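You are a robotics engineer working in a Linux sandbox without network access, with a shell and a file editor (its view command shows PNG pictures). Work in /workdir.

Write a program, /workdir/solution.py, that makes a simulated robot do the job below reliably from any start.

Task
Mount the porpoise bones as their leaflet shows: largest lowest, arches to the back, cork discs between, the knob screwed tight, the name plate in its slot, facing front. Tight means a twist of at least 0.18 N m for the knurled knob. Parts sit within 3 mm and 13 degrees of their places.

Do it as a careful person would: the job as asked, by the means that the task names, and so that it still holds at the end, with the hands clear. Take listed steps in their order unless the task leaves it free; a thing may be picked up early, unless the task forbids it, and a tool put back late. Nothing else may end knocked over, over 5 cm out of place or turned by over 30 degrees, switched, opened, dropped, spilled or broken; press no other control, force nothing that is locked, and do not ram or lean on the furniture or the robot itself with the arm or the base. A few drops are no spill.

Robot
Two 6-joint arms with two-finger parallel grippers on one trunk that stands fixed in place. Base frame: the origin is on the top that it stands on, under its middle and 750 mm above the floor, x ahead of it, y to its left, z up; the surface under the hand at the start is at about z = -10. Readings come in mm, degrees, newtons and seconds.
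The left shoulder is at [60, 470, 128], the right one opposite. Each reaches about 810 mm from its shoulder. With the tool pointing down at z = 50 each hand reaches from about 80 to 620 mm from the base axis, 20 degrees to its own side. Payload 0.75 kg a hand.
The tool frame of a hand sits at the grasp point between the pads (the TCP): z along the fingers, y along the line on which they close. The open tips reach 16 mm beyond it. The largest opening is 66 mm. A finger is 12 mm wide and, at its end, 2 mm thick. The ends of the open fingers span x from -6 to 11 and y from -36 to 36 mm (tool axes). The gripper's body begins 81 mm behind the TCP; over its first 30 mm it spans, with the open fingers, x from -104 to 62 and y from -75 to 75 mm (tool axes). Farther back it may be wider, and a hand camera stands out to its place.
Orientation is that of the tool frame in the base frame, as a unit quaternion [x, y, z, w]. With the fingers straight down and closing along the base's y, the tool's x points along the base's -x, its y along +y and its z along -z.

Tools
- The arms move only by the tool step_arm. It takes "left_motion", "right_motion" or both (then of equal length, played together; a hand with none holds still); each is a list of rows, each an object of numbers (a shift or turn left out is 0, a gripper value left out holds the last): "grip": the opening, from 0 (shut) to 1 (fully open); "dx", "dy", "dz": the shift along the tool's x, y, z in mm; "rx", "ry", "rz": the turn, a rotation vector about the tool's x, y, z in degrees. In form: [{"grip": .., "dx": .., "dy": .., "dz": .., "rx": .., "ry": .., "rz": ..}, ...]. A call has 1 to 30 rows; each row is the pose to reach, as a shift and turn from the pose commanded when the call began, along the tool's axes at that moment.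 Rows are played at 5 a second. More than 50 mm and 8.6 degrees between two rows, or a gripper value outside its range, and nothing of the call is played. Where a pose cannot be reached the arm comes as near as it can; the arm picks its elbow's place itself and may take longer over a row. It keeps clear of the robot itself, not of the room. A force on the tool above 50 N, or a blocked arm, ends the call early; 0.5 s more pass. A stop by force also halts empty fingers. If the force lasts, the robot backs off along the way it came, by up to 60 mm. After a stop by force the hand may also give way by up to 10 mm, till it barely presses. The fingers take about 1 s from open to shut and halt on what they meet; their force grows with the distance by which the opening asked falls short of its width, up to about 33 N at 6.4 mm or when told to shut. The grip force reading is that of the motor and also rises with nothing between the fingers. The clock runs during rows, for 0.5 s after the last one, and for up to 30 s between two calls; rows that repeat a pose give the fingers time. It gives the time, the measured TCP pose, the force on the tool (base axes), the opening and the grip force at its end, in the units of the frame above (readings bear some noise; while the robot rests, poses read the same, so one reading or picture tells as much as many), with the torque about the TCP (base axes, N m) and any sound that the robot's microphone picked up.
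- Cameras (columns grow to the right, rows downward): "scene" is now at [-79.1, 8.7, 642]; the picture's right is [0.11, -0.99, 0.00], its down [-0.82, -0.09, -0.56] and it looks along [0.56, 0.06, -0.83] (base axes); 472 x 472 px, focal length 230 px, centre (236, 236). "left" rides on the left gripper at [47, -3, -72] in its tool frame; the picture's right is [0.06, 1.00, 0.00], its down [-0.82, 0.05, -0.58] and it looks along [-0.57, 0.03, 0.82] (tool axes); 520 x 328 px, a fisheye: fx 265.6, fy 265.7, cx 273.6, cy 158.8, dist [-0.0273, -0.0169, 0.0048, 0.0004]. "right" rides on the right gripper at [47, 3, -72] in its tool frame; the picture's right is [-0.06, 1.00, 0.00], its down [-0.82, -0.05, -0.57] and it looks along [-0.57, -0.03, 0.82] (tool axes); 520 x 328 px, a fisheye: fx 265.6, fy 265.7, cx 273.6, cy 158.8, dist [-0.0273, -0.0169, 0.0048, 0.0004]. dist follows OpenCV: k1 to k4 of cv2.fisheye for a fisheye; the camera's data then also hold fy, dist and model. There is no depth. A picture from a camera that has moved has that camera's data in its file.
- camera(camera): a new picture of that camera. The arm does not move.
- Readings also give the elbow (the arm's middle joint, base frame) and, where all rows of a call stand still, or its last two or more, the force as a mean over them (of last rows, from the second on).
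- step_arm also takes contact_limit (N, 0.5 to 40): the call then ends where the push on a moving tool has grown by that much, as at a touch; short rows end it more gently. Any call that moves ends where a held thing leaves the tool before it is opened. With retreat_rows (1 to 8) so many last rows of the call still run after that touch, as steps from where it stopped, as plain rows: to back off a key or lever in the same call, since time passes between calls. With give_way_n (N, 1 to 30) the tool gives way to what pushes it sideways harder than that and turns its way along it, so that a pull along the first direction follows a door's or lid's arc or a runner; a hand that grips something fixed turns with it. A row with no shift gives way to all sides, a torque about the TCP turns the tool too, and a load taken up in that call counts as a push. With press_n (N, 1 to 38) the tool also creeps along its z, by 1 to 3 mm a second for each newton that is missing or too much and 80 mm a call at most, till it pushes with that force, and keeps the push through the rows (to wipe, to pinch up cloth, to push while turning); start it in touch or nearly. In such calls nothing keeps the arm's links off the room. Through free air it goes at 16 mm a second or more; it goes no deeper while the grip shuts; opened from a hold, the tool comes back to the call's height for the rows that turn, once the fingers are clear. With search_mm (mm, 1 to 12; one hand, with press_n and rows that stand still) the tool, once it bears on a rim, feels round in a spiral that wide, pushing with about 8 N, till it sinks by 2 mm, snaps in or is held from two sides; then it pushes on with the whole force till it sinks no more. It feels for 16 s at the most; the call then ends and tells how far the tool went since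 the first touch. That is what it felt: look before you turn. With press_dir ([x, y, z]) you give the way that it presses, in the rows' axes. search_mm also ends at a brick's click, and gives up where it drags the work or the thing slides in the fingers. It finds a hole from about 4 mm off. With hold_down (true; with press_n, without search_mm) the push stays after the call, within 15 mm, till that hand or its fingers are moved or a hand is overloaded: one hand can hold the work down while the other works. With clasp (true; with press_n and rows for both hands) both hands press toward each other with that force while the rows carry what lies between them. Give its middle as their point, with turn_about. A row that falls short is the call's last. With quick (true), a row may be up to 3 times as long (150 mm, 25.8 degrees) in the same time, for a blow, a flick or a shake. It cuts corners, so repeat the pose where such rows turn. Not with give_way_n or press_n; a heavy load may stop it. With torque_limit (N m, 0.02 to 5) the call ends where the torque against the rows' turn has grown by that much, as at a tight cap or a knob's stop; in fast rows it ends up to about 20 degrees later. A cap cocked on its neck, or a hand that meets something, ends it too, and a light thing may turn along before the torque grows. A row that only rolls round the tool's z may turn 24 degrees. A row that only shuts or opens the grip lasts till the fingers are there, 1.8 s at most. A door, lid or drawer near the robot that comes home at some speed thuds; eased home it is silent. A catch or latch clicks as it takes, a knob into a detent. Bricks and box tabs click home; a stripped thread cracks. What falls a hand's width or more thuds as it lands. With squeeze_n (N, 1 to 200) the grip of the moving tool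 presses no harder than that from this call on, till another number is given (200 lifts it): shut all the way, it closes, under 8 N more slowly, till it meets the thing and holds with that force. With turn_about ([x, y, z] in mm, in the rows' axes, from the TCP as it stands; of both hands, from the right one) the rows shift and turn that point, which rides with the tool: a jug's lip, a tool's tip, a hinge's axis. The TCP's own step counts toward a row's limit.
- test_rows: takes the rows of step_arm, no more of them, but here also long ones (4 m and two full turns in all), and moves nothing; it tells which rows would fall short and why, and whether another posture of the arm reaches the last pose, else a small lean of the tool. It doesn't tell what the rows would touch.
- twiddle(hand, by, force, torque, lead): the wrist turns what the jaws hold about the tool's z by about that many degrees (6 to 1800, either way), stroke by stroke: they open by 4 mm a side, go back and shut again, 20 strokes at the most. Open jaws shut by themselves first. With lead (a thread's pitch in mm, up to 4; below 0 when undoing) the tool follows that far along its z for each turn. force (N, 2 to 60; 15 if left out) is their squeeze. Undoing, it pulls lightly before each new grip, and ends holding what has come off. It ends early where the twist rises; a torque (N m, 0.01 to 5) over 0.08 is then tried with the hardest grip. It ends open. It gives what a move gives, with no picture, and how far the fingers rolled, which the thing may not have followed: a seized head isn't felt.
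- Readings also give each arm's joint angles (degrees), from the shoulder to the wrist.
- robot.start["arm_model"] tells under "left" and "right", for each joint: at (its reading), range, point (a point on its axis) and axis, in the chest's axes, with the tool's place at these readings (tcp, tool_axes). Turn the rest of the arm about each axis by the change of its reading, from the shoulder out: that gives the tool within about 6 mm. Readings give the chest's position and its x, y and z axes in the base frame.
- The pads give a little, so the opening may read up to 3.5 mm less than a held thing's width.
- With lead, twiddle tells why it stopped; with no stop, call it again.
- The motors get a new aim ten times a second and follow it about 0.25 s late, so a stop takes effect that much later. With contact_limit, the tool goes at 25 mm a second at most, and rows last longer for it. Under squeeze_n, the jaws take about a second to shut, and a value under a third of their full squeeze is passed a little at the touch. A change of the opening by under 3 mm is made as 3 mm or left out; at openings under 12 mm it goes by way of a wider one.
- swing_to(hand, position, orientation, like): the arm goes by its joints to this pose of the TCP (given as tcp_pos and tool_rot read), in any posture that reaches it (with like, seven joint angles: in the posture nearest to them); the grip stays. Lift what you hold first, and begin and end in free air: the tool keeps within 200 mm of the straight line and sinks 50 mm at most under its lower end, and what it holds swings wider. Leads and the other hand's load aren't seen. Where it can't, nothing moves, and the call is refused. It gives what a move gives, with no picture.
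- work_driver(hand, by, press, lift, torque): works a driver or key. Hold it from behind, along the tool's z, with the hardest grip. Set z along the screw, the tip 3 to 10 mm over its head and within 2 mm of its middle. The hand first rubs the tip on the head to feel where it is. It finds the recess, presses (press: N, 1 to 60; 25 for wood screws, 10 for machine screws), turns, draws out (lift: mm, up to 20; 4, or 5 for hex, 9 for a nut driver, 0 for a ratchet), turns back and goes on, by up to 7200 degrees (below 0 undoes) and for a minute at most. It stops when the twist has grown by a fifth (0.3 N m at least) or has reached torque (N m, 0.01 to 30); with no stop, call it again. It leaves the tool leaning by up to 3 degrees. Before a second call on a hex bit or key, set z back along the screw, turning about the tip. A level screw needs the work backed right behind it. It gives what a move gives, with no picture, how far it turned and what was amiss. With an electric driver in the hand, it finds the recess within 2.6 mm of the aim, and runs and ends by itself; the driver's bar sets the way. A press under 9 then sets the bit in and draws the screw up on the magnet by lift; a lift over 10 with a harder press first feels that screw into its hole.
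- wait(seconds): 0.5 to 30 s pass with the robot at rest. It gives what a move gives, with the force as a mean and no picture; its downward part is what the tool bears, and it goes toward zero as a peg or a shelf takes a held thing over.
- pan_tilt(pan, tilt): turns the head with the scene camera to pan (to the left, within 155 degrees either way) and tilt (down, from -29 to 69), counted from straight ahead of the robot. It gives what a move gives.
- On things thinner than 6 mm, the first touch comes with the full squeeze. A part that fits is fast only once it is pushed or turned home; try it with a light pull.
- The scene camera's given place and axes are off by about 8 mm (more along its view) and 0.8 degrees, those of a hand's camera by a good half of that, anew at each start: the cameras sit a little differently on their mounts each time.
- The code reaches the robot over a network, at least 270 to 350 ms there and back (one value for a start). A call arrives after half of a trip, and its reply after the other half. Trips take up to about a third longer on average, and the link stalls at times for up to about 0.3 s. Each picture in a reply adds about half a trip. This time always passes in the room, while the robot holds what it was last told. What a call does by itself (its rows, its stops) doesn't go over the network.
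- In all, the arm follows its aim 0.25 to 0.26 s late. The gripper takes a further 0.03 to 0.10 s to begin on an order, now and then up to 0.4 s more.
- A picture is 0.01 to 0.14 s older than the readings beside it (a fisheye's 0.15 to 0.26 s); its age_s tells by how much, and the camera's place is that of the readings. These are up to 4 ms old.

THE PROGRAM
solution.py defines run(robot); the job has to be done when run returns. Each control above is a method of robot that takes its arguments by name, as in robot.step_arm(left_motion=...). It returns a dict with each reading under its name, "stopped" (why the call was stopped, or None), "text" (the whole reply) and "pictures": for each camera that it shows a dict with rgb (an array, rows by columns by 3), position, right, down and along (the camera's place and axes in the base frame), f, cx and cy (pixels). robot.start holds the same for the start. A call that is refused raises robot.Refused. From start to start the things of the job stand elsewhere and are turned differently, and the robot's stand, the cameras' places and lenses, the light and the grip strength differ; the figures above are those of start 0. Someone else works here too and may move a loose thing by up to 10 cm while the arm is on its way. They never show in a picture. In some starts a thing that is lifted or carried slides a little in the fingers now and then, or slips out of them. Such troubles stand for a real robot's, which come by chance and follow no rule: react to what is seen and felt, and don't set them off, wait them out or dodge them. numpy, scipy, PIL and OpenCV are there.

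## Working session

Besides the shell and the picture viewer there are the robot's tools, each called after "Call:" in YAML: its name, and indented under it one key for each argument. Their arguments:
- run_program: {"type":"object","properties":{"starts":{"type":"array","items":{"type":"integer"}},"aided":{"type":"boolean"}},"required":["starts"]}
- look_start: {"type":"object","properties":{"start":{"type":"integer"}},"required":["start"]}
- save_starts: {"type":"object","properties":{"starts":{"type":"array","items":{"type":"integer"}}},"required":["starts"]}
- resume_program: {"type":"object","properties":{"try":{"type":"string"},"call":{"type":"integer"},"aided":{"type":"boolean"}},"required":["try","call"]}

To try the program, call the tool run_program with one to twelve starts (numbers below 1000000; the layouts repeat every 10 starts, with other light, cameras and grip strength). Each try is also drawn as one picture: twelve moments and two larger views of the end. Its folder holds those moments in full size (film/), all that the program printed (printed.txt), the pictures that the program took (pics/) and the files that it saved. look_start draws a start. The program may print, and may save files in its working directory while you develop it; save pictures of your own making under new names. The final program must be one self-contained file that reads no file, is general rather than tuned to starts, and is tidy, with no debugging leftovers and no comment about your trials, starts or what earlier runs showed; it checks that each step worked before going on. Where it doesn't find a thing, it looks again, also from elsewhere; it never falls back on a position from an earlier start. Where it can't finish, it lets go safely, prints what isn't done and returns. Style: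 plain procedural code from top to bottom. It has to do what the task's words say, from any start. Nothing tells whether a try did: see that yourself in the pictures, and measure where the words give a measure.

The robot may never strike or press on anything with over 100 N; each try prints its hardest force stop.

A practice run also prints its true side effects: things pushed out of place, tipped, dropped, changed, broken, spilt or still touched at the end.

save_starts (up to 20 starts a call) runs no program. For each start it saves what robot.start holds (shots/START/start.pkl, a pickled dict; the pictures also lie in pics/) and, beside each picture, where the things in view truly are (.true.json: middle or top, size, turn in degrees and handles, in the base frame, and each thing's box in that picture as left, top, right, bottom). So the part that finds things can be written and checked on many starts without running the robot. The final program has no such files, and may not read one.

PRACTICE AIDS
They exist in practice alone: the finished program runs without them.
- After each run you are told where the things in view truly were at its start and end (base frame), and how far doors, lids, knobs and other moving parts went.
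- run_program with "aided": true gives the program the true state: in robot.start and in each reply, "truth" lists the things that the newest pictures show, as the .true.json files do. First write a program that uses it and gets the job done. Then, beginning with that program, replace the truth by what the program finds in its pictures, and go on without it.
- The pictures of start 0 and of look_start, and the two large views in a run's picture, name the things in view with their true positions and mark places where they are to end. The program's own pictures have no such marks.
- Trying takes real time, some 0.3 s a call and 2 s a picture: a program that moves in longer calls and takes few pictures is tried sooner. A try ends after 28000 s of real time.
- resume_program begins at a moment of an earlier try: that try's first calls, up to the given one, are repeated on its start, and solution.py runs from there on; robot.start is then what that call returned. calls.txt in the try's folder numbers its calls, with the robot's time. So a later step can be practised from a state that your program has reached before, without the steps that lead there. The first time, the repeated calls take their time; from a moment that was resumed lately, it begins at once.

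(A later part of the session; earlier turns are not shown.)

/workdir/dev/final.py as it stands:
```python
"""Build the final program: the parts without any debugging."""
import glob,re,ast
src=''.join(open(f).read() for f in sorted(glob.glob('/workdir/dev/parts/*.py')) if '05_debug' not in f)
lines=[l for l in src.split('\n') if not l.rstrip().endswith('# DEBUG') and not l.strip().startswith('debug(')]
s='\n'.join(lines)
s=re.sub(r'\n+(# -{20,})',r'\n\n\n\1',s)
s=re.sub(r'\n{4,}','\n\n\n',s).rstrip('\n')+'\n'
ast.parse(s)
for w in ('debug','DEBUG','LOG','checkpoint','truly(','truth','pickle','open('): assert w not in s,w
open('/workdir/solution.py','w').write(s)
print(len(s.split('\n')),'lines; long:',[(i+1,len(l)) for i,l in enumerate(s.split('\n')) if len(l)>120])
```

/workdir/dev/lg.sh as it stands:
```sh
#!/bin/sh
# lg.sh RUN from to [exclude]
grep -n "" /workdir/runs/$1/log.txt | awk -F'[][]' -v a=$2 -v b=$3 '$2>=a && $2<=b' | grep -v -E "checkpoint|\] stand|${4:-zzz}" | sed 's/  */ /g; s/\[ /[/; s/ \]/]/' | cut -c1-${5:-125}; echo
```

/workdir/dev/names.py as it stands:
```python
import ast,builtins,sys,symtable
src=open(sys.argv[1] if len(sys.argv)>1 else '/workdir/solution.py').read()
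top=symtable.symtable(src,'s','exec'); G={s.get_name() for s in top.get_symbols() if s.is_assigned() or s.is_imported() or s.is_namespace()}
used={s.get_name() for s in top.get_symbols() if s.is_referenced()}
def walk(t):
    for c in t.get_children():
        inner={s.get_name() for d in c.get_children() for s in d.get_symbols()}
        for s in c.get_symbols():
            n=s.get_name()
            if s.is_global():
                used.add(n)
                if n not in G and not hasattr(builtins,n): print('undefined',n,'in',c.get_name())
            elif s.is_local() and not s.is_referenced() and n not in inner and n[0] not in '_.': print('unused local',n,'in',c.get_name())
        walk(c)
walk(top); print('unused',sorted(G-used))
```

Call:
resume_program:
  try: "037_start126"
  call: 734
  aided: true

```text
start 126: the program ran to its end; ended at 1728 s after 202 calls; force stops 0; side effects: none; picture: runs/039_start126/film.png
truly, at the start (base frame, mm): largest vertebra middle [401.0, -310.0, 12.0], turned -89.0 degrees; cork disc middle [183.0, -13.0, 11.0], turned -92.0 degrees; second largest vertebra middle [434.0, 168.0, 12.0], turned 1.0 degrees; cork disc middle [181.0, -65.0, 11.0], turned -92.0 degrees; third largest vertebra middle [296.0, 192.0, 11.0], turned -83.0 degrees; cork disc middle [180.0, -118.0, 11.0], turned -92.0 degrees; third smallest vertebra middle [275.0, -354.0, 11.0], turned 24.0 degrees; cork disc middle [178.0, -170.0, 11.0], turned -92.0 degrees; second smallest vertebra middle [289.0, -209.0, 10.0], turned -85.0 degrees; cork disc middle [177.0, -223.0, 11.0], turned -92.0 degrees; smallest vertebra middle [177.0, 184.0, 9.0], turned 32.0 degrees; name plate middle [181.0, 103.0, 14.0], turned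 -92.0 degrees; knurled knob middle [171.0, -279.0, 10.0], turned 165.0 degrees; bone display stand middle [317.0, -95.0, 107.0], turned -92.0 degrees
truly, at the end (base frame, mm): largest vertebra middle [349.0, -93.0, 46.0], turned -93.0 degrees; second largest vertebra middle [346.0, -94.0, 77.0], turned -96.0 degrees; third largest vertebra middle [343.0, -93.0, 106.0], turned -94.0 degrees; third smallest vertebra middle [340.0, -93.0, 135.0], turned -94.0 degrees; second smallest vertebra middle [337.0, -93.0, 163.0], turned -94.0 degrees; smallest vertebra middle [334.0, -93.0, 190.0], turned -95.0 degrees; name plate middle [181.0, 102.0, 13.0], turned -92.0 degrees; knurled knob middle [324.0, -92.0, 211.0], turned -174.0 degrees; bone display stand middle [319.0, -92.0, 107.0], turned -93.0 degrees
All parts are mounted.
```

```bash
cd /workdir; dev/lg.sh 039_start126 734 800 "before closing|held" 100 | head -16; dev/lg.sh 039_start126 734 999 zzz 60 | grep tight | tail -2; for d in 036_start110 036_start119 037_start120 037_start126 038_start126 039_start126; do echo $d $(stat -c %y runs/$d/solution.py | cut -c12-19) $(ls -tr --time-style=+%T -l runs/$d/pics | sed -n '2p;$p' | awk '{print $6}') $(stat -c %y runs/$d/film.png | cut -c12-19); done; python dev/final.py; python dev/names.py | grep -v "unused local"; cp solution.py dev/final_e.py; diff dev/final_d.py dev/final_e.py | grep -c '^[<>]'; uptime
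```

```text
2:[735] tip up [(0, 'r', np.float64(0.0)), (2, 'r', np.float64(0.0)), (2, 'r', np.float64(0.0)), (11
3:[735] take knob right 53.51 0.00
4:[740] measure knob 1 [-0.3 -0.2 1. -0. -0. 0.1] 0.91
5:[743] measure knob 1 [0. 0.2 -0.3 -0. -0. 0.1] 0.75
6:[743] measure knob 1 [0.2 0.1 0.1 0. 0. 0.] 0.97
10:[755] tip up [(2, 'r', np.float64(1.0))]
11:[755] take knob right 42.40 -44.95
12:[760] measure knob 1 [0.8 0.8 2.3 0. 0.1 0.6] 0.94
13:[763] measure knob 1 [-0.1 -0.1 -0.1 0. 0. -0.] 0.83
14:[763] measure knob 1 [0. -0. -0. 0. 0. 0.] 0.90
18:[774] plan knob 0.01 right [90]
19:[774] take knob right 37.26 -0.55
20:[779] measure knob 2 [-2.1 1.1 -0.9 0.2 -0.5 0.] 0.95
21:[782] measure knob 3 [-0.1 -0.1 0.4 0. -0. 0.] 0.95
22:[782] measure knob 1 [-0. -0.1 0.2 0. 0. 0.] 0.87
28:[792] down 4 [0.7 -0. -0.1]
78:[925] tight -2 [0.1 0.9 -0. 0.1 -0.2 0.7] 0.36 knob(325,-
79:[926] tight -4 [0.1 0.9 -0. 0.2 -0.3 1.] 0.37 knob(325,-9
036_start110 03:16:38 00:00:00 00:00:00 00:00:00
036_start119 03:16:37 00:00:00 00:00:00 00:00:00
037_start120 04:35:44 00:00:00 00:00:00 00:00:00
037_start126 04:35:52 00:00:00 00:00:00 00:00:00
038_start126 07:17:50 00:00:00 00:00:00 00:00:00
039_start126 09:37:13 00:00:00 00:00:00 00:00:00
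2216 lines; long: []
unused ['run']
103
 10:28:08 up 1 day,  3:21,  0 users,  load average: 0.09, 0.05, 0.01
```

Call:
run_program:
  starts: [140,141,142,143,144,145,146,147,148,149,156,164]

```text
start 140: the program ran to its end; ended at 1318 s after 735 calls; force stops 0; side effects: none; picture: runs/040_start140/film.png
truly, at the start (base frame, mm): largest vertebra middle [414.0, -162.0, 8.0], turned -84.0 degrees; cork disc middle [192.0, 98.0, 7.0], turned -88.0 degrees; second largest vertebra middle [395.0, 231.0, 8.0], turned -94.0 degrees; cork disc middle [193.0, 50.0, 7.0], turned -88.0 degrees; third largest vertebra middle [261.0, 284.0, 7.0], turned -144.0 degrees; cork disc middle [195.0, 2.0, 7.0], turned -88.0 degrees; third smallest vertebra middle [293.0, -224.0, 7.0], turned -123.0 degrees; cork disc middle [197.0, -47.0, 7.0], turned -88.0 degrees; second smallest vertebra middle [302.0, -75.0, 6.0], turned -81.0 degrees; cork disc middle [199.0, -95.0, 7.0], turned -88.0 degrees; smallest vertebra middle [325.0, 137.0, 6.0], turned -93.0 degrees; name plate middle [182.0, 205.0, 9.0], turned -88.0 degrees; knurled knob middle [193.0, -164.0, 6.0], turned -33.0 degrees; bone display stand middle [320.0, 31.0, 95.0], turned -88.0 degrees; tail bone project board middle [407.0, 35.0, -3.0], turned -88.0 degrees; tail bone leaflet middle [550.0, 48.0, 122.0], turned -88.0 degrees
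truly, at the end (base frame, mm): largest vertebra middle [345.0, 30.0, 39.0], turned -87.0 degrees; second largest vertebra middle [342.0, 29.0, 68.0], turned -88.0 degrees; third largest vertebra middle [339.0, 29.0, 95.0], turned -86.0 degrees; cork disc middle [322.0, 28.0, 54.0], turned -138.0 degrees; third smallest vertebra middle [336.0, 29.0, 122.0], turned -88.0 degrees; second smallest vertebra middle [333.0, 29.0, 147.0], turned -89.0 degrees; smallest vertebra middle [331.0, 28.0, 172.0], turned -89.0 degrees; name plate middle [271.0, 26.0, 32.0], turned -88.0 degrees; knurled knob middle [322.0, 28.0, 192.0], turned -92.0 degrees
All parts are mounted.

start 141: the program ran to its end; ended at 1670 s after 874 calls; force stops 0; side effects: none; picture: runs/040_start141/film.png
truly, at the start (base frame, mm): largest vertebra middle [329.0, -262.0, 14.0], turned -90.0 degrees; cork disc middle [133.0, 27.0, 13.0], turned -94.0 degrees; second largest vertebra middle [354.0, 138.0, 13.0], turned -100.0 degrees; cork disc middle [130.0, -22.0, 13.0], turned -94.0 degrees; third largest vertebra middle [239.0, 195.0, 13.0], turned 125.0 degrees; cork disc middle [126.0, -71.0, 13.0], turned -94.0 degrees; third smallest vertebra middle [105.0, -340.0, 9.0], turned 141.0 degrees; cork disc middle [123.0, -121.0, 13.0], turned -94.0 degrees; second smallest vertebra middle [225.0, -161.0, 12.0], turned -87.0 degrees; cork disc middle [119.0, -170.0, 13.0], turned -94.0 degrees; smallest vertebra middle [178.0, 62.0, 11.0], turned 177.0 degrees; name plate middle [136.0, 135.0, 15.0], turned -94.0 degrees; knurled knob middle [114.0, -249.0, 12.0], turned -94.0 degrees
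truly, at the end (base frame, mm): largest vertebra middle [282.0, -57.0, 45.0], turned -94.0 degrees; second largest vertebra middle [280.0, -57.0, 74.0], turned -93.0 degrees; cork disc middle [259.0, -56.0, 143.0], turned -125.0 degrees; third largest vertebra middle [277.0, -57.0, 102.0], turned -93.0 degrees; third smallest vertebra middle [274.0, -57.0, 129.0], turned -94.0 degrees; second smallest vertebra middle [270.0, -57.0, 155.0], turned -94.0 degrees; cork disc middle [259.0, -55.0, 60.0], turned -91.0 degrees; smallest vertebra middle [267.0, -56.0, 180.0], turned -95.0 degrees; name plate middle [208.0, -53.0, 38.0], turned -94.0 degrees; knurled knob middle [259.0, -56.0, 201.0], turned 133.0 degrees; bone display stand middle [254.0, -55.0, 102.0], turned -94.0 degrees
bone 1: the bone 1 is not where it was
bone 3: stopped in row 10 (left hand): the held thing left the tool
knob: stopped in row 5 (right hand): the held thing left the tool
knob: stopped in row 7 (right hand): the held thing left the tool
All parts are mounted.

start 142: the program ran to its end; ended at 1410 s after 747 calls; force stops 0; side effects: none; picture: runs/040_start142/film.png
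truly, at the start (base frame, mm): largest vertebra middle [477.0, -180.0, 14.0], turned -88.0 degrees; cork disc middle [265.0, 34.0, 12.0], turned -89.0 degrees; second largest vertebra middle [435.0, 196.0, 13.0], turned 91.0 degrees; cork disc middle [266.0, -14.0, 12.0], turned -89.0 degrees; third largest vertebra middle [325.0, 194.0, 12.0], turned 97.0 degrees; cork disc middle [267.0, -61.0, 12.0], turned -89.0 degrees; third smallest vertebra middle [328.0, -313.0, 12.0], turned 176.0 degrees; cork disc middle [268.0, -109.0, 12.0], turned -89.0 degrees; second smallest vertebra middle [316.0, -180.0, 12.0], turned -109.0 degrees; cork disc middle [270.0, -157.0, 12.0], turned -89.0 degrees; smallest vertebra middle [397.0, 70.0, 11.0], turned -94.0 degrees; name plate middle [258.0, 139.0, 15.0], turned -89.0 degrees; knurled knob middle [243.0, -224.0, 12.0], turned 24.0 degrees; bone display stand middle [391.0, -34.0, 99.0], turned -89.0 degrees; tail bone project board middle [476.0, -32.0, 3.0], turned -89.0 degrees; tail bone leaflet middle [622.0, -26.0, 125.0], turned -89.0 degrees
truly, at the end (base frame, mm): largest vertebra middle [418.0, -33.0, 44.0], turned -89.0 degrees; second largest vertebra middle [415.0, -33.0, 72.0], turned -89.0 degrees; third largest vertebra middle [412.0, -33.0, 99.0], turned -89.0 degrees; third smallest vertebra middle [409.0, -34.0, 125.0], turned -90.0 degrees; second smallest vertebra middle [407.0, -33.0, 150.0], turned -90.0 degrees; smallest vertebra middle [404.0, -33.0, 175.0], turned -92.0 degrees; name plate middle [346.0, -34.0, 37.0], turned -89.0 degrees; knurled knob middle [395.0, -33.0, 194.0], turned 7.0 degrees
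All parts are mounted.

start 143: the program ran to its end; ended at 1353 s after 704 calls; force stops 0; side effects: none; picture: runs/040_start143/film.png
truly, at the start (base frame, mm): largest vertebra middle [363.0, -324.0, 9.0], turned -92.0 degrees; cork disc middle [158.0, 18.0, 10.0], turned -89.0 degrees; second largest vertebra middle [357.0, 141.0, 11.0], turned -95.0 degrees; cork disc middle [159.0, -29.0, 10.0], turned -89.0 degrees; third largest vertebra middle [243.0, 228.0, 7.0], turned 73.0 degrees; cork disc middle [160.0, -75.0, 10.0], turned -89.0 degrees; third smallest vertebra middle [199.0, -328.0, 6.0], turned -5.0 degrees; cork disc middle [161.0, -122.0, 10.0], turned -89.0 degrees; second smallest vertebra middle [328.0, -204.0, 10.0], turned 99.0 degrees; cork disc middle [162.0, -169.0, 10.0], turned -89.0 degrees; smallest vertebra middle [210.0, 113.0, 9.0], turned -105.0 degrees; name plate middle [152.0, 121.0, 13.0], turned -89.0 degrees; knurled knob middle [155.0, -260.0, 10.0], turned -76.0 degrees; tail bone leaflet middle [509.0, -45.0, 127.0], turned -89.0 degrees; bone display stand middle [281.0, -50.0, 95.0], turned -89.0 degrees; tail bone project board middle [365.0, -48.0, 1.0], turned -89.0 degrees
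truly, at the end (base frame, mm): largest vertebra middle [307.0, -50.0, 41.0], turned -90.0 degrees; second largest vertebra middle [304.0, -51.0, 69.0], turned -90.0 degrees; third largest vertebra middle [301.0, -50.0, 95.0], turned -89.0 degrees; third smallest vertebra middle [298.0, -51.0, 121.0], turned -90.0 degrees; second smallest vertebra middle [295.0, -50.0, 145.0], turned -91.0 degrees; smallest vertebra middle [293.0, -50.0, 169.0], turned -87.0 degrees; name plate middle [236.0, -51.0, 34.0], turned -90.0 degrees; knurled knob middle [284.0, -50.0, 188.0], turned -82.0 degrees; bone display stand middle [280.0, -51.0, 95.0], turned -90.0 degrees
All parts are mounted.

start 144: the program ran to its end; ended at 1435 s after 741 calls; force stops 0; side effects: none; picture: runs/040_start144/film.png
truly, at the start (base frame, mm): largest vertebra middle [462.0, -371.0, 15.0], turned -162.0 degrees; cork disc middle [224.0, 25.0, 14.0], turned -94.0 degrees; second largest vertebra middle [454.0, 142.0, 15.0], turned -100.0 degrees; cork disc middle [220.0, -26.0, 14.0], turned -94.0 degrees; third largest vertebra middle [323.0, 154.0, 14.0], turned -89.0 degrees; cork disc middle [217.0, -77.0, 14.0], turned -94.0 degrees; third smallest vertebra middle [308.0, -343.0, 14.0], turned 92.0 degrees; cork disc middle [213.0, -128.0, 14.0], turned -94.0 degrees; second smallest vertebra middle [405.0, -228.0, 13.0], turned 58.0 degrees; cork disc middle [210.0, -179.0, 14.0], turned -94.0 degrees; smallest vertebra middle [308.0, 56.0, 13.0], turned -100.0 degrees; name plate middle [226.0, 138.0, 17.0], turned -94.0 degrees; knurled knob middle [212.0, -232.0, 13.0], turned 15.0 degrees; bone display stand middle [352.0, -60.0, 108.0], turned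 -94.0 degrees; tail bone project board middle [444.0, -67.0, 4.0], turned -94.0 degrees
truly, at the end (base frame, mm): largest vertebra middle [382.0, -61.0, 48.0], turned -97.0 degrees; cork disc middle [356.0, -58.0, 122.0], turned -138.0 degrees; second largest vertebra middle [378.0, -61.0, 78.0], turned -97.0 degrees; cork disc middle [357.0, -58.0, 149.0], turned -116.0 degrees; third largest vertebra middle [375.0, -61.0, 107.0], turned -99.0 degrees; cork disc middle [357.0, -58.0, 93.0], turned -51.0 degrees; third smallest vertebra middle [372.0, -61.0, 135.0], turned -99.0 degrees; cork disc middle [357.0, -58.0, 176.0], turned -73.0 degrees; second smallest vertebra middle [369.0, -60.0, 163.0], turned -100.0 degrees; smallest vertebra middle [366.0, -60.0, 189.0], turned -102.0 degrees; name plate middle [304.0, -53.0, 40.0], turned -96.0 degrees; knurled knob middle [357.0, -58.0, 210.0], turned -90.0 degrees
All parts are mounted.

start 145: the program ran to its end; ended at 1421 s after 791 calls; force stops 0; side effects: none; picture: runs/040_start145/film.png
truly, at the start (base frame, mm): largest vertebra middle [371.0, -222.0, 10.0], turned -79.0 degrees; cork disc middle [119.0, 29.0, 9.0], turned -83.0 degrees; second largest vertebra middle [300.0, 135.0, 10.0], turned -94.0 degrees; cork disc middle [125.0, -21.0, 9.0], turned -83.0 degrees; third largest vertebra middle [272.0, 271.0, 5.0], turned -62.0 degrees; cork disc middle [131.0, -71.0, 9.0], turned -83.0 degrees; third smallest vertebra middle [249.0, -280.0, 9.0], turned 126.0 degrees; cork disc middle [137.0, -121.0, 9.0], turned -83.0 degrees; second smallest vertebra middle [248.0, -141.0, 8.0], turned -76.0 degrees; cork disc middle [143.0, -171.0, 9.0], turned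 -83.0 degrees; smallest vertebra middle [364.0, -57.0, 8.0], turned -170.0 degrees; name plate middle [101.0, 138.0, 11.0], turned -83.0 degrees; knurled knob middle [153.0, -250.0, 8.0], turned -83.0 degrees
truly, at the end (base frame, mm): largest vertebra middle [287.0, -27.0, 42.0], turned -85.0 degrees; cork disc middle [263.0, -30.0, 141.0], turned -124.0 degrees; second largest vertebra middle [284.0, -26.0, 72.0], turned -80.0 degrees; cork disc middle [263.0, -30.0, 167.0], turned -110.0 degrees; third largest vertebra middle [281.0, -27.0, 100.0], turned -82.0 degrees; cork disc middle [263.0, -29.0, 114.0], turned -123.0 degrees; third smallest vertebra middle [278.0, -28.0, 128.0], turned -84.0 degrees; cork disc middle [263.0, -29.0, 86.0], turned -75.0 degrees; second smallest vertebra middle [275.0, -29.0, 154.0], turned -85.0 degrees; smallest vertebra middle [272.0, -29.0, 180.0], turned -86.0 degrees; name plate middle [211.0, -36.0, 35.0], turned -83.0 degrees; knurled knob middle [263.0, -29.0, 200.0], turned 56.0 degrees
All parts are mounted.

start 146: the program ran to its end; ended at 1587 s after 851 calls; force stops 0; side effects: none; picture: runs/040_start146/film.png
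truly, at the start (base frame, mm): largest vertebra middle [404.0, -311.0, 12.0], turned -88.0 degrees; cork disc middle [183.0, -13.0, 11.0], turned -92.0 degrees; second largest vertebra middle [434.0, 168.0, 12.0], turned 1.0 degrees; cork disc middle [181.0, -65.0, 11.0], turned -92.0 degrees; third largest vertebra middle [296.0, 192.0, 11.0], turned -83.0 degrees; cork disc middle [180.0, -118.0, 11.0], turned -92.0 degrees; third smallest vertebra middle [275.0, -354.0, 11.0], turned 24.0 degrees; cork disc middle [178.0, -170.0, 11.0], turned -92.0 degrees; second smallest vertebra middle [289.0, -209.0, 10.0], turned -85.0 degrees; cork disc middle [177.0, -223.0, 11.0], turned -92.0 degrees; smallest vertebra middle [177.0, 184.0, 9.0], turned 32.0 degrees; name plate middle [181.0, 103.0, 13.0], turned -92.0 degrees; knurled knob middle [171.0, -279.0, 10.0], turned 165.0 degrees
truly, at the end (base frame, mm): largest vertebra middle [348.0, -90.0, 46.0], turned -93.0 degrees; cork disc middle [322.0, -89.0, 149.0], turned -133.0 degrees; second largest vertebra middle [345.0, -91.0, 76.0], turned -94.0 degrees; cork disc middle [323.0, -89.0, 121.0], turned -130.0 degrees; third largest vertebra middle [342.0, -92.0, 106.0], turned -98.0 degrees; cork disc middle [323.0, -89.0, 176.0], turned -134.0 degrees; third smallest vertebra middle [339.0, -90.0, 135.0], turned -94.0 degrees; cork disc middle [323.0, -89.0, 92.0], turned -70.0 degrees; second smallest vertebra middle [336.0, -90.0, 163.0], turned -96.0 degrees; smallest vertebra middle [332.0, -90.0, 189.0], turned -96.0 degrees; name plate middle [268.0, -86.0, 38.0], turned -93.0 degrees; knurled knob middle [323.0, -89.0, 211.0], turned 7.0 degrees; bone display stand middle [318.0, -89.0, 107.0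], turned -93.0 degrees
bone 1: the bone 1 is not where it was
name plate: stopped in row 8 (left hand): the held thing left the tool
All parts are mounted.

start 147: the program ran to its end; ended at 1330 s after 688 calls; force stops 0; side effects: none; picture: runs/040_start147/film.png
truly, at the start (base frame, mm): largest vertebra middle [346.0, -219.0, 17.0], turned -87.0 degrees; cork disc middle [143.0, 47.0, 15.0], turned -91.0 degrees; second largest vertebra middle [349.0, 165.0, 16.0], turned -97.0 degrees; cork disc middle [142.0, 0.0, 15.0], turned -91.0 degrees; third largest vertebra middle [123.0, 263.0, 12.0], turned 1.0 degrees; cork disc middle [141.0, -47.0, 15.0], turned -91.0 degrees; third smallest vertebra middle [208.0, -287.0, 15.0], turned -128.0 degrees; cork disc middle [141.0, -95.0, 16.0], turned -91.0 degrees; second smallest vertebra middle [241.0, -128.0, 15.0], turned -84.0 degrees; cork disc middle [140.0, -142.0, 16.0], turned -91.0 degrees; smallest vertebra middle [216.0, 109.0, 14.0], turned 19.0 degrees; name plate middle [140.0, 152.0, 18.0], turned -91.0 degrees; knurled knob middle [120.0, -211.0, 15.0], turned -56.0 degrees; tail bone leaflet middle [497.0, -29.0, 136.0], turned -91.0 degrees; bone display stand middle [265.0, -25.0, 102.0], turned -91.0 degrees; tail bone project board middle [350.0, -27.0, 6.0], turned -91.0 degrees
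truly, at the end (base frame, mm): largest vertebra middle [292.0, -26.0, 47.0], turned -92.0 degrees; second largest vertebra middle [290.0, -26.0, 75.0], turned -91.0 degrees; third largest vertebra middle [287.0, -26.0, 102.0], turned -92.0 degrees; third smallest vertebra middle [284.0, -26.0, 128.0], turned -92.0 degrees; second smallest vertebra middle [281.0, -26.0, 153.0], turned -93.0 degrees; smallest vertebra middle [278.0, -26.0, 177.0], turned -93.0 degrees; name plate middle [220.0, -23.0, 40.0], turned -92.0 degrees; knurled knob middle [270.0, -26.0, 196.0], turned -155.0 degrees
All parts are mounted.

start 148: the program ran to its end; ended at 1477 s after 796 calls; force stops 0; side effects: none; picture: runs/040_start148/film.png
truly, at the start (base frame, mm): largest vertebra middle [417.0, -325.0, 15.0], turned -90.0 degrees; cork disc middle [205.0, -9.0, 14.0], turned -94.0 degrees; second largest vertebra middle [447.0, 111.0, 15.0], turned -100.0 degrees; cork disc middle [201.0, -62.0, 14.0], turned -94.0 degrees; third largest vertebra middle [329.0, 126.0, 14.0], turned -171.0 degrees; cork disc middle [197.0, -116.0, 14.0], turned -94.0 degrees; third smallest vertebra middle [284.0, -379.0, 14.0], turned -106.0 degrees; cork disc middle [193.0, -170.0, 14.0], turned -94.0 degrees; second smallest vertebra middle [305.0, -214.0, 13.0], turned -87.0 degrees; cork disc middle [189.0, -223.0, 14.0], turned -94.0 degrees; smallest vertebra middle [357.0, 17.0, 13.0], turned -99.0 degrees; name plate middle [209.0, 110.0, 17.0], turned -94.0 degrees; knurled knob middle [183.0, -288.0, 13.0], turned 40.0 degrees; bone display stand middle [339.0, -100.0, 112.0], turned -94.0 degrees; tail bone project board middle [435.0, -107.0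, 4.0], turned -94.0 degrees; tail bone leaflet middle [603.0, -120.0, 128.0], turned -94.0 degrees
truly, at the end (base frame, mm): largest vertebra middle [369.0, -102.0, 50.0], turned -95.0 degrees; cork disc middle [343.0, -101.0, 184.0], turned -116.0 degrees; second largest vertebra middle [366.0, -104.0, 81.0], turned -97.0 degrees; cork disc middle [344.0, -101.0, 127.0], turned -108.0 degrees; third largest vertebra middle [363.0, -102.0, 112.0], turned -96.0 degrees; cork disc middle [344.0, -101.0, 156.0], turned -137.0 degrees; third smallest vertebra middle [360.0, -102.0, 141.0], turned -96.0 degrees; cork disc middle [343.0, -100.0, 97.0], turned -152.0 degrees; second smallest vertebra middle [356.0, -102.0, 170.0], turned -98.0 degrees; cork disc middle [344.0, -100.0, 66.0], turned -70.0 degrees; smallest vertebra middle [353.0, -102.0, 197.0], turned -100.0 degrees; name plate middle [288.0, -96.0, 42.0], turned -95.0 degrees; knurled knob middle [343.0, -101.0, 219.0], turned -106.0 degrees; bone display stand middle [338.0, -100.0, 112.0], turned -95.0 degrees
All parts are mounted.

start 149: the program ran to its end; ended at 1379 s after 748 calls; force stops 0; side effects: none; picture: runs/040_start149/film.png
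truly, at the start (base frame, mm): largest vertebra middle [455.0, -243.0, 10.0], turned -79.0 degrees; cork disc middle [189.0, 26.0, 9.0], turned -83.0 degrees; second largest vertebra middle [403.0, 188.0, 10.0], turned -89.0 degrees; cork disc middle [195.0, -27.0, 9.0], turned -83.0 degrees; third largest vertebra middle [267.0, 176.0, 9.0], turned -78.0 degrees; cork disc middle [201.0, -80.0, 9.0], turned -83.0 degrees; third smallest vertebra middle [344.0, -263.0, 8.0], turned 22.0 degrees; cork disc middle [207.0, -133.0, 9.0], turned -83.0 degrees; second smallest vertebra middle [325.0, -156.0, 8.0], turned -76.0 degrees; cork disc middle [213.0, -186.0, 9.0], turned -83.0 degrees; smallest vertebra middle [333.0, 79.0, 7.0], turned -88.0 degrees; name plate middle [171.0, 142.0, 12.0], turned -83.0 degrees; knurled knob middle [223.0, -271.0, 8.0], turned -83.0 degrees; bone display stand middle [336.0, -38.0, 106.0], turned -83.0 degrees; tail bone project board middle [432.0, -27.0, -2.0], turned -83.0 degrees; tail bone leaflet middle [598.0, -8.0, 124.0], turned -83.0 degrees
truly, at the end (base frame, mm): largest vertebra middle [368.0, -34.0, 44.0], turned -84.0 degrees; second largest vertebra middle [364.0, -34.0, 76.0], turned -84.0 degrees; third largest vertebra middle [361.0, -35.0, 106.0], turned -85.0 degrees; third smallest vertebra middle [358.0, -36.0, 135.0], turned -86.0 degrees; second smallest vertebra middle [355.0, -37.0, 164.0], turned -89.0 degrees; cork disc middle [343.0, -37.0, 60.0], turned -73.0 degrees; smallest vertebra middle [352.0, -37.0, 191.0], turned -90.0 degrees; name plate middle [286.0, -42.0, 36.0], turned -84.0 degrees; knurled knob middle [342.0, -37.0, 213.0], turned 14.0 degrees
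All parts are mounted.

start 156: the program ran to its end; ended at 2140 s after 1121 calls; force stops 0; side effects: none; picture: runs/040_start156/film.png
truly, at the start (base frame, mm): largest vertebra middle [403.0, -311.0, 12.0], turned -88.0 degrees; cork disc middle [183.0, -13.0, 11.0], turned -92.0 degrees; second largest vertebra middle [434.0, 168.0, 12.0], turned 1.0 degrees; cork disc middle [181.0, -65.0, 11.0], turned -92.0 degrees; third largest vertebra middle [296.0, 192.0, 11.0], turned -83.0 degrees; cork disc middle [180.0, -118.0, 11.0], turned -92.0 degrees; third smallest vertebra middle [275.0, -354.0, 11.0], turned 24.0 degrees; cork disc middle [178.0, -170.0, 11.0], turned -92.0 degrees; second smallest vertebra middle [289.0, -209.0, 10.0], turned -85.0 degrees; cork disc middle [177.0, -223.0, 11.0], turned -92.0 degrees; smallest vertebra middle [177.0, 184.0, 9.0], turned 32.0 degrees; name plate middle [181.0, 103.0, 14.0], turned -92.0 degrees; knurled knob middle [171.0, -279.0, 10.0], turned 165.0 degrees; bone display stand middle [317.0, -95.0, 107.0], turned -92.0 degrees; tail bone project board middle [411.0, -98.0, 1.0], turned -92.0 degrees; tail bone leaflet middle [565.0, -96.0, 122.0], turned -93.0 degrees
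truly, at the end (base frame, mm): largest vertebra middle [351.0, -96.0, 46.0], turned -90.0 degrees; cork disc middle [326.0, -96.0, 176.0], turned -140.0 degrees; second largest vertebra middle [348.0, -97.0, 76.0], turned -91.0 degrees; cork disc middle [326.0, -95.0, 121.0], turned -131.0 degrees; third largest vertebra middle [345.0, -97.0, 106.0], turned -92.0 degrees; cork disc middle [326.0, -96.0, 149.0], turned -129.0 degrees; third smallest vertebra middle [342.0, -97.0, 135.0], turned -92.0 degrees; cork disc middle [327.0, -96.0, 92.0], turned -68.0 degrees; second smallest vertebra middle [339.0, -97.0, 163.0], turned -93.0 degrees; cork disc middle [326.0, -97.0, 61.0], turned -57.0 degrees; smallest vertebra middle [335.0, -97.0, 189.0], turned -96.0 degrees; name plate middle [272.0, -96.0, 38.0], turned -90.0 degrees; knurled knob middle [326.0, -96.0, 211.0], turned -22.0 degrees; bone display stand middle [321.0, -96.0, 107.0], turned -90.0 degrees
bone 4: stopped in row 8 (right hand): the held thing left the tool
bone 6: the bone 6 is not where it was
name plate: stopped in row 4 (left hand): the held thing left the tool
name plate: the name plate is not where it was
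All parts are mounted.

start 164: the program ran to its end; ended at 1730 s after 874 calls; force stops 0; side effects: none; picture: runs/040_start164/film.png
truly, at the start (base frame, mm): largest vertebra middle [462.0, -371.0, 15.0], turned -162.0 degrees; cork disc middle [224.0, 25.0, 14.0], turned -94.0 degrees; second largest vertebra middle [454.0, 142.0, 15.0], turned -100.0 degrees; cork disc middle [220.0, -26.0, 14.0], turned -94.0 degrees; third largest vertebra middle [323.0, 154.0, 14.0], turned -89.0 degrees; cork disc middle [217.0, -77.0, 14.0], turned -94.0 degrees; third smallest vertebra middle [308.0, -342.0, 14.0], turned 92.0 degrees; cork disc middle [214.0, -128.0, 14.0], turned -94.0 degrees; second smallest vertebra middle [405.0, -227.0, 13.0], turned 58.0 degrees; cork disc middle [210.0, -179.0, 14.0], turned -94.0 degrees; smallest vertebra middle [308.0, 56.0, 13.0], turned -100.0 degrees; name plate middle [226.0, 139.0, 17.0], turned -94.0 degrees; knurled knob middle [213.0, -232.0, 13.0], turned 15.0 degrees
truly, at the end (base frame, mm): largest vertebra middle [383.0, -57.0, 48.0], turned -96.0 degrees; cork disc middle [358.0, -56.0, 93.0], turned -136.0 degrees; second largest vertebra middle [379.0, -58.0, 78.0], turned -97.0 degrees; cork disc middle [358.0, -55.0, 149.0], turned -116.0 degrees; third largest vertebra middle [377.0, -57.0, 107.0], turned -97.0 degrees; cork disc middle [358.0, -55.0, 122.0], turned -133.0 degrees; third smallest vertebra middle [373.0, -57.0, 135.0], turned -98.0 degrees; cork disc middle [358.0, -55.0, 176.0], turned -70.0 degrees; second smallest vertebra middle [370.0, -57.0, 163.0], turned -98.0 degrees; smallest vertebra middle [367.0, -56.0, 189.0], turned -98.0 degrees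; name plate middle [305.0, -50.0, 40.0], turned -95.0 degrees; knurled knob middle [358.0, -55.0, 210.0], turned -56.0 degrees
bone 1: stopped in row 8 (right hand): the held thing left the tool
bone 2: stopped in row 8 (left hand): the held thing left the tool
bone 6: stopped in row 12 (right hand): the held thing left the tool
All parts are mounted.
```

```bash
cd /workdir; python - <<'E'
import cv2,glob,numpy as np
ims=[]
for d in sorted(glob.glob('runs/040_start*')):
    f=max(glob.glob(d+'/pics/*.png'),key=lambda f:int(f.split('/')[-1].split('_')[0]))
    im=cv2.rotate(cv2.imread(f),cv2.ROTATE_180)[:, 70:450].copy(); cv2.putText(im,d[-3:],(4,16),0,0.55,(0,255,255),1); ims.append(im)
cv2.imwrite('v/m1.png',np.vstack([np.hstack(ims[i:i+4]) for i in (0,4,8)]))
E
cmp solution.py runs/040_start140/solution.py && echo same; grep -c -i -E "debug|pickle|open\(|truth|trial|LOG\b" solution.py; grep -n -i -E "debug|pickle|open\(|truth|trial|LOG\b" solution.py | cut -c1-100; grep -c "left the tool" runs/040_start*/printed.txt | grep -v ":0"; grep -c "not where" runs/040_start*/printed.txt | grep -v ":0"
```

```text
same
1
2041:    light = np.log(sample(view["rgb"], uv) @ LIGHT + 10)
runs/040_start141/printed.txt:3
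runs/040_start146/printed.txt:1
runs/040_start156/printed.txt:2
runs/040_start164/printed.txt:3
runs/040_start141/printed.txt:1
runs/040_start146/printed.txt:1
runs/040_start156/printed.txt:2
```

View /workdir/v/m1.png

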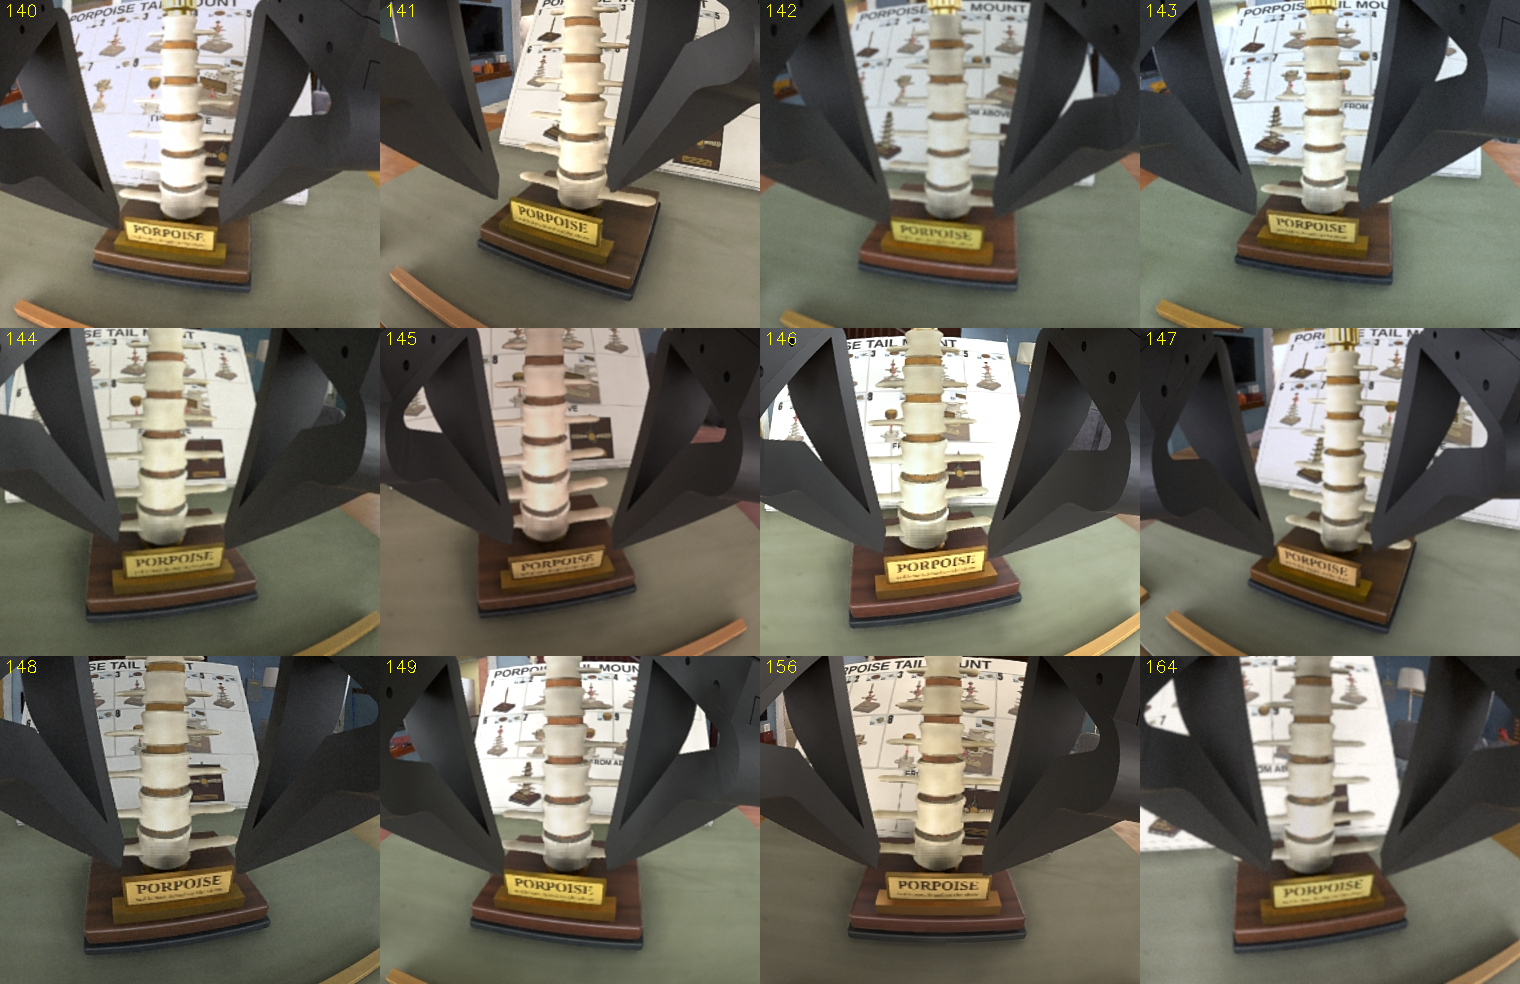

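```bash
cd /workdir; cmp solution.py runs/040_start164/solution.py && cmp solution.py dev/final_e.py && echo "solution.py is the tested file"; grep -E "^(import|from) " solution.py; grep -l "All parts are mounted" runs/040_start*/printed.txt | wc -l
```

```text
solution.py is the tested file
import math
from contextlib import suppress
import cv2
import numpy as np
from scipy import ndimage
from scipy.spatial import cKDTree
from scipy.spatial.transform import Rotation
12
```

```bash
cd /workdir && cmp solution.py dev/final_e.py && echo identical && python -c "import ast;t=ast.parse(open('solution.py').read());print('parses; run defined:',any(getattr(n,'name','')=='run' for n in t.body))" && wc -l solution.py && grep -nE "open\(|truth|pickle|np\.load|imread|imwrite|\.save\(" solution.py; grep -nE "^(import|from) " solution.py; ls -d */ | head -20
```

```text
identical
parses; run defined: True
2215 solution.py
5:import math
6:from contextlib import suppress
8:import cv2
9:import numpy as np
10:from scipy import ndimage
11:from scipy.spatial import cKDTree
12:from scipy.spatial.transform import Rotation
dev/
pics/
runs/
shots/
start0/
v/
```

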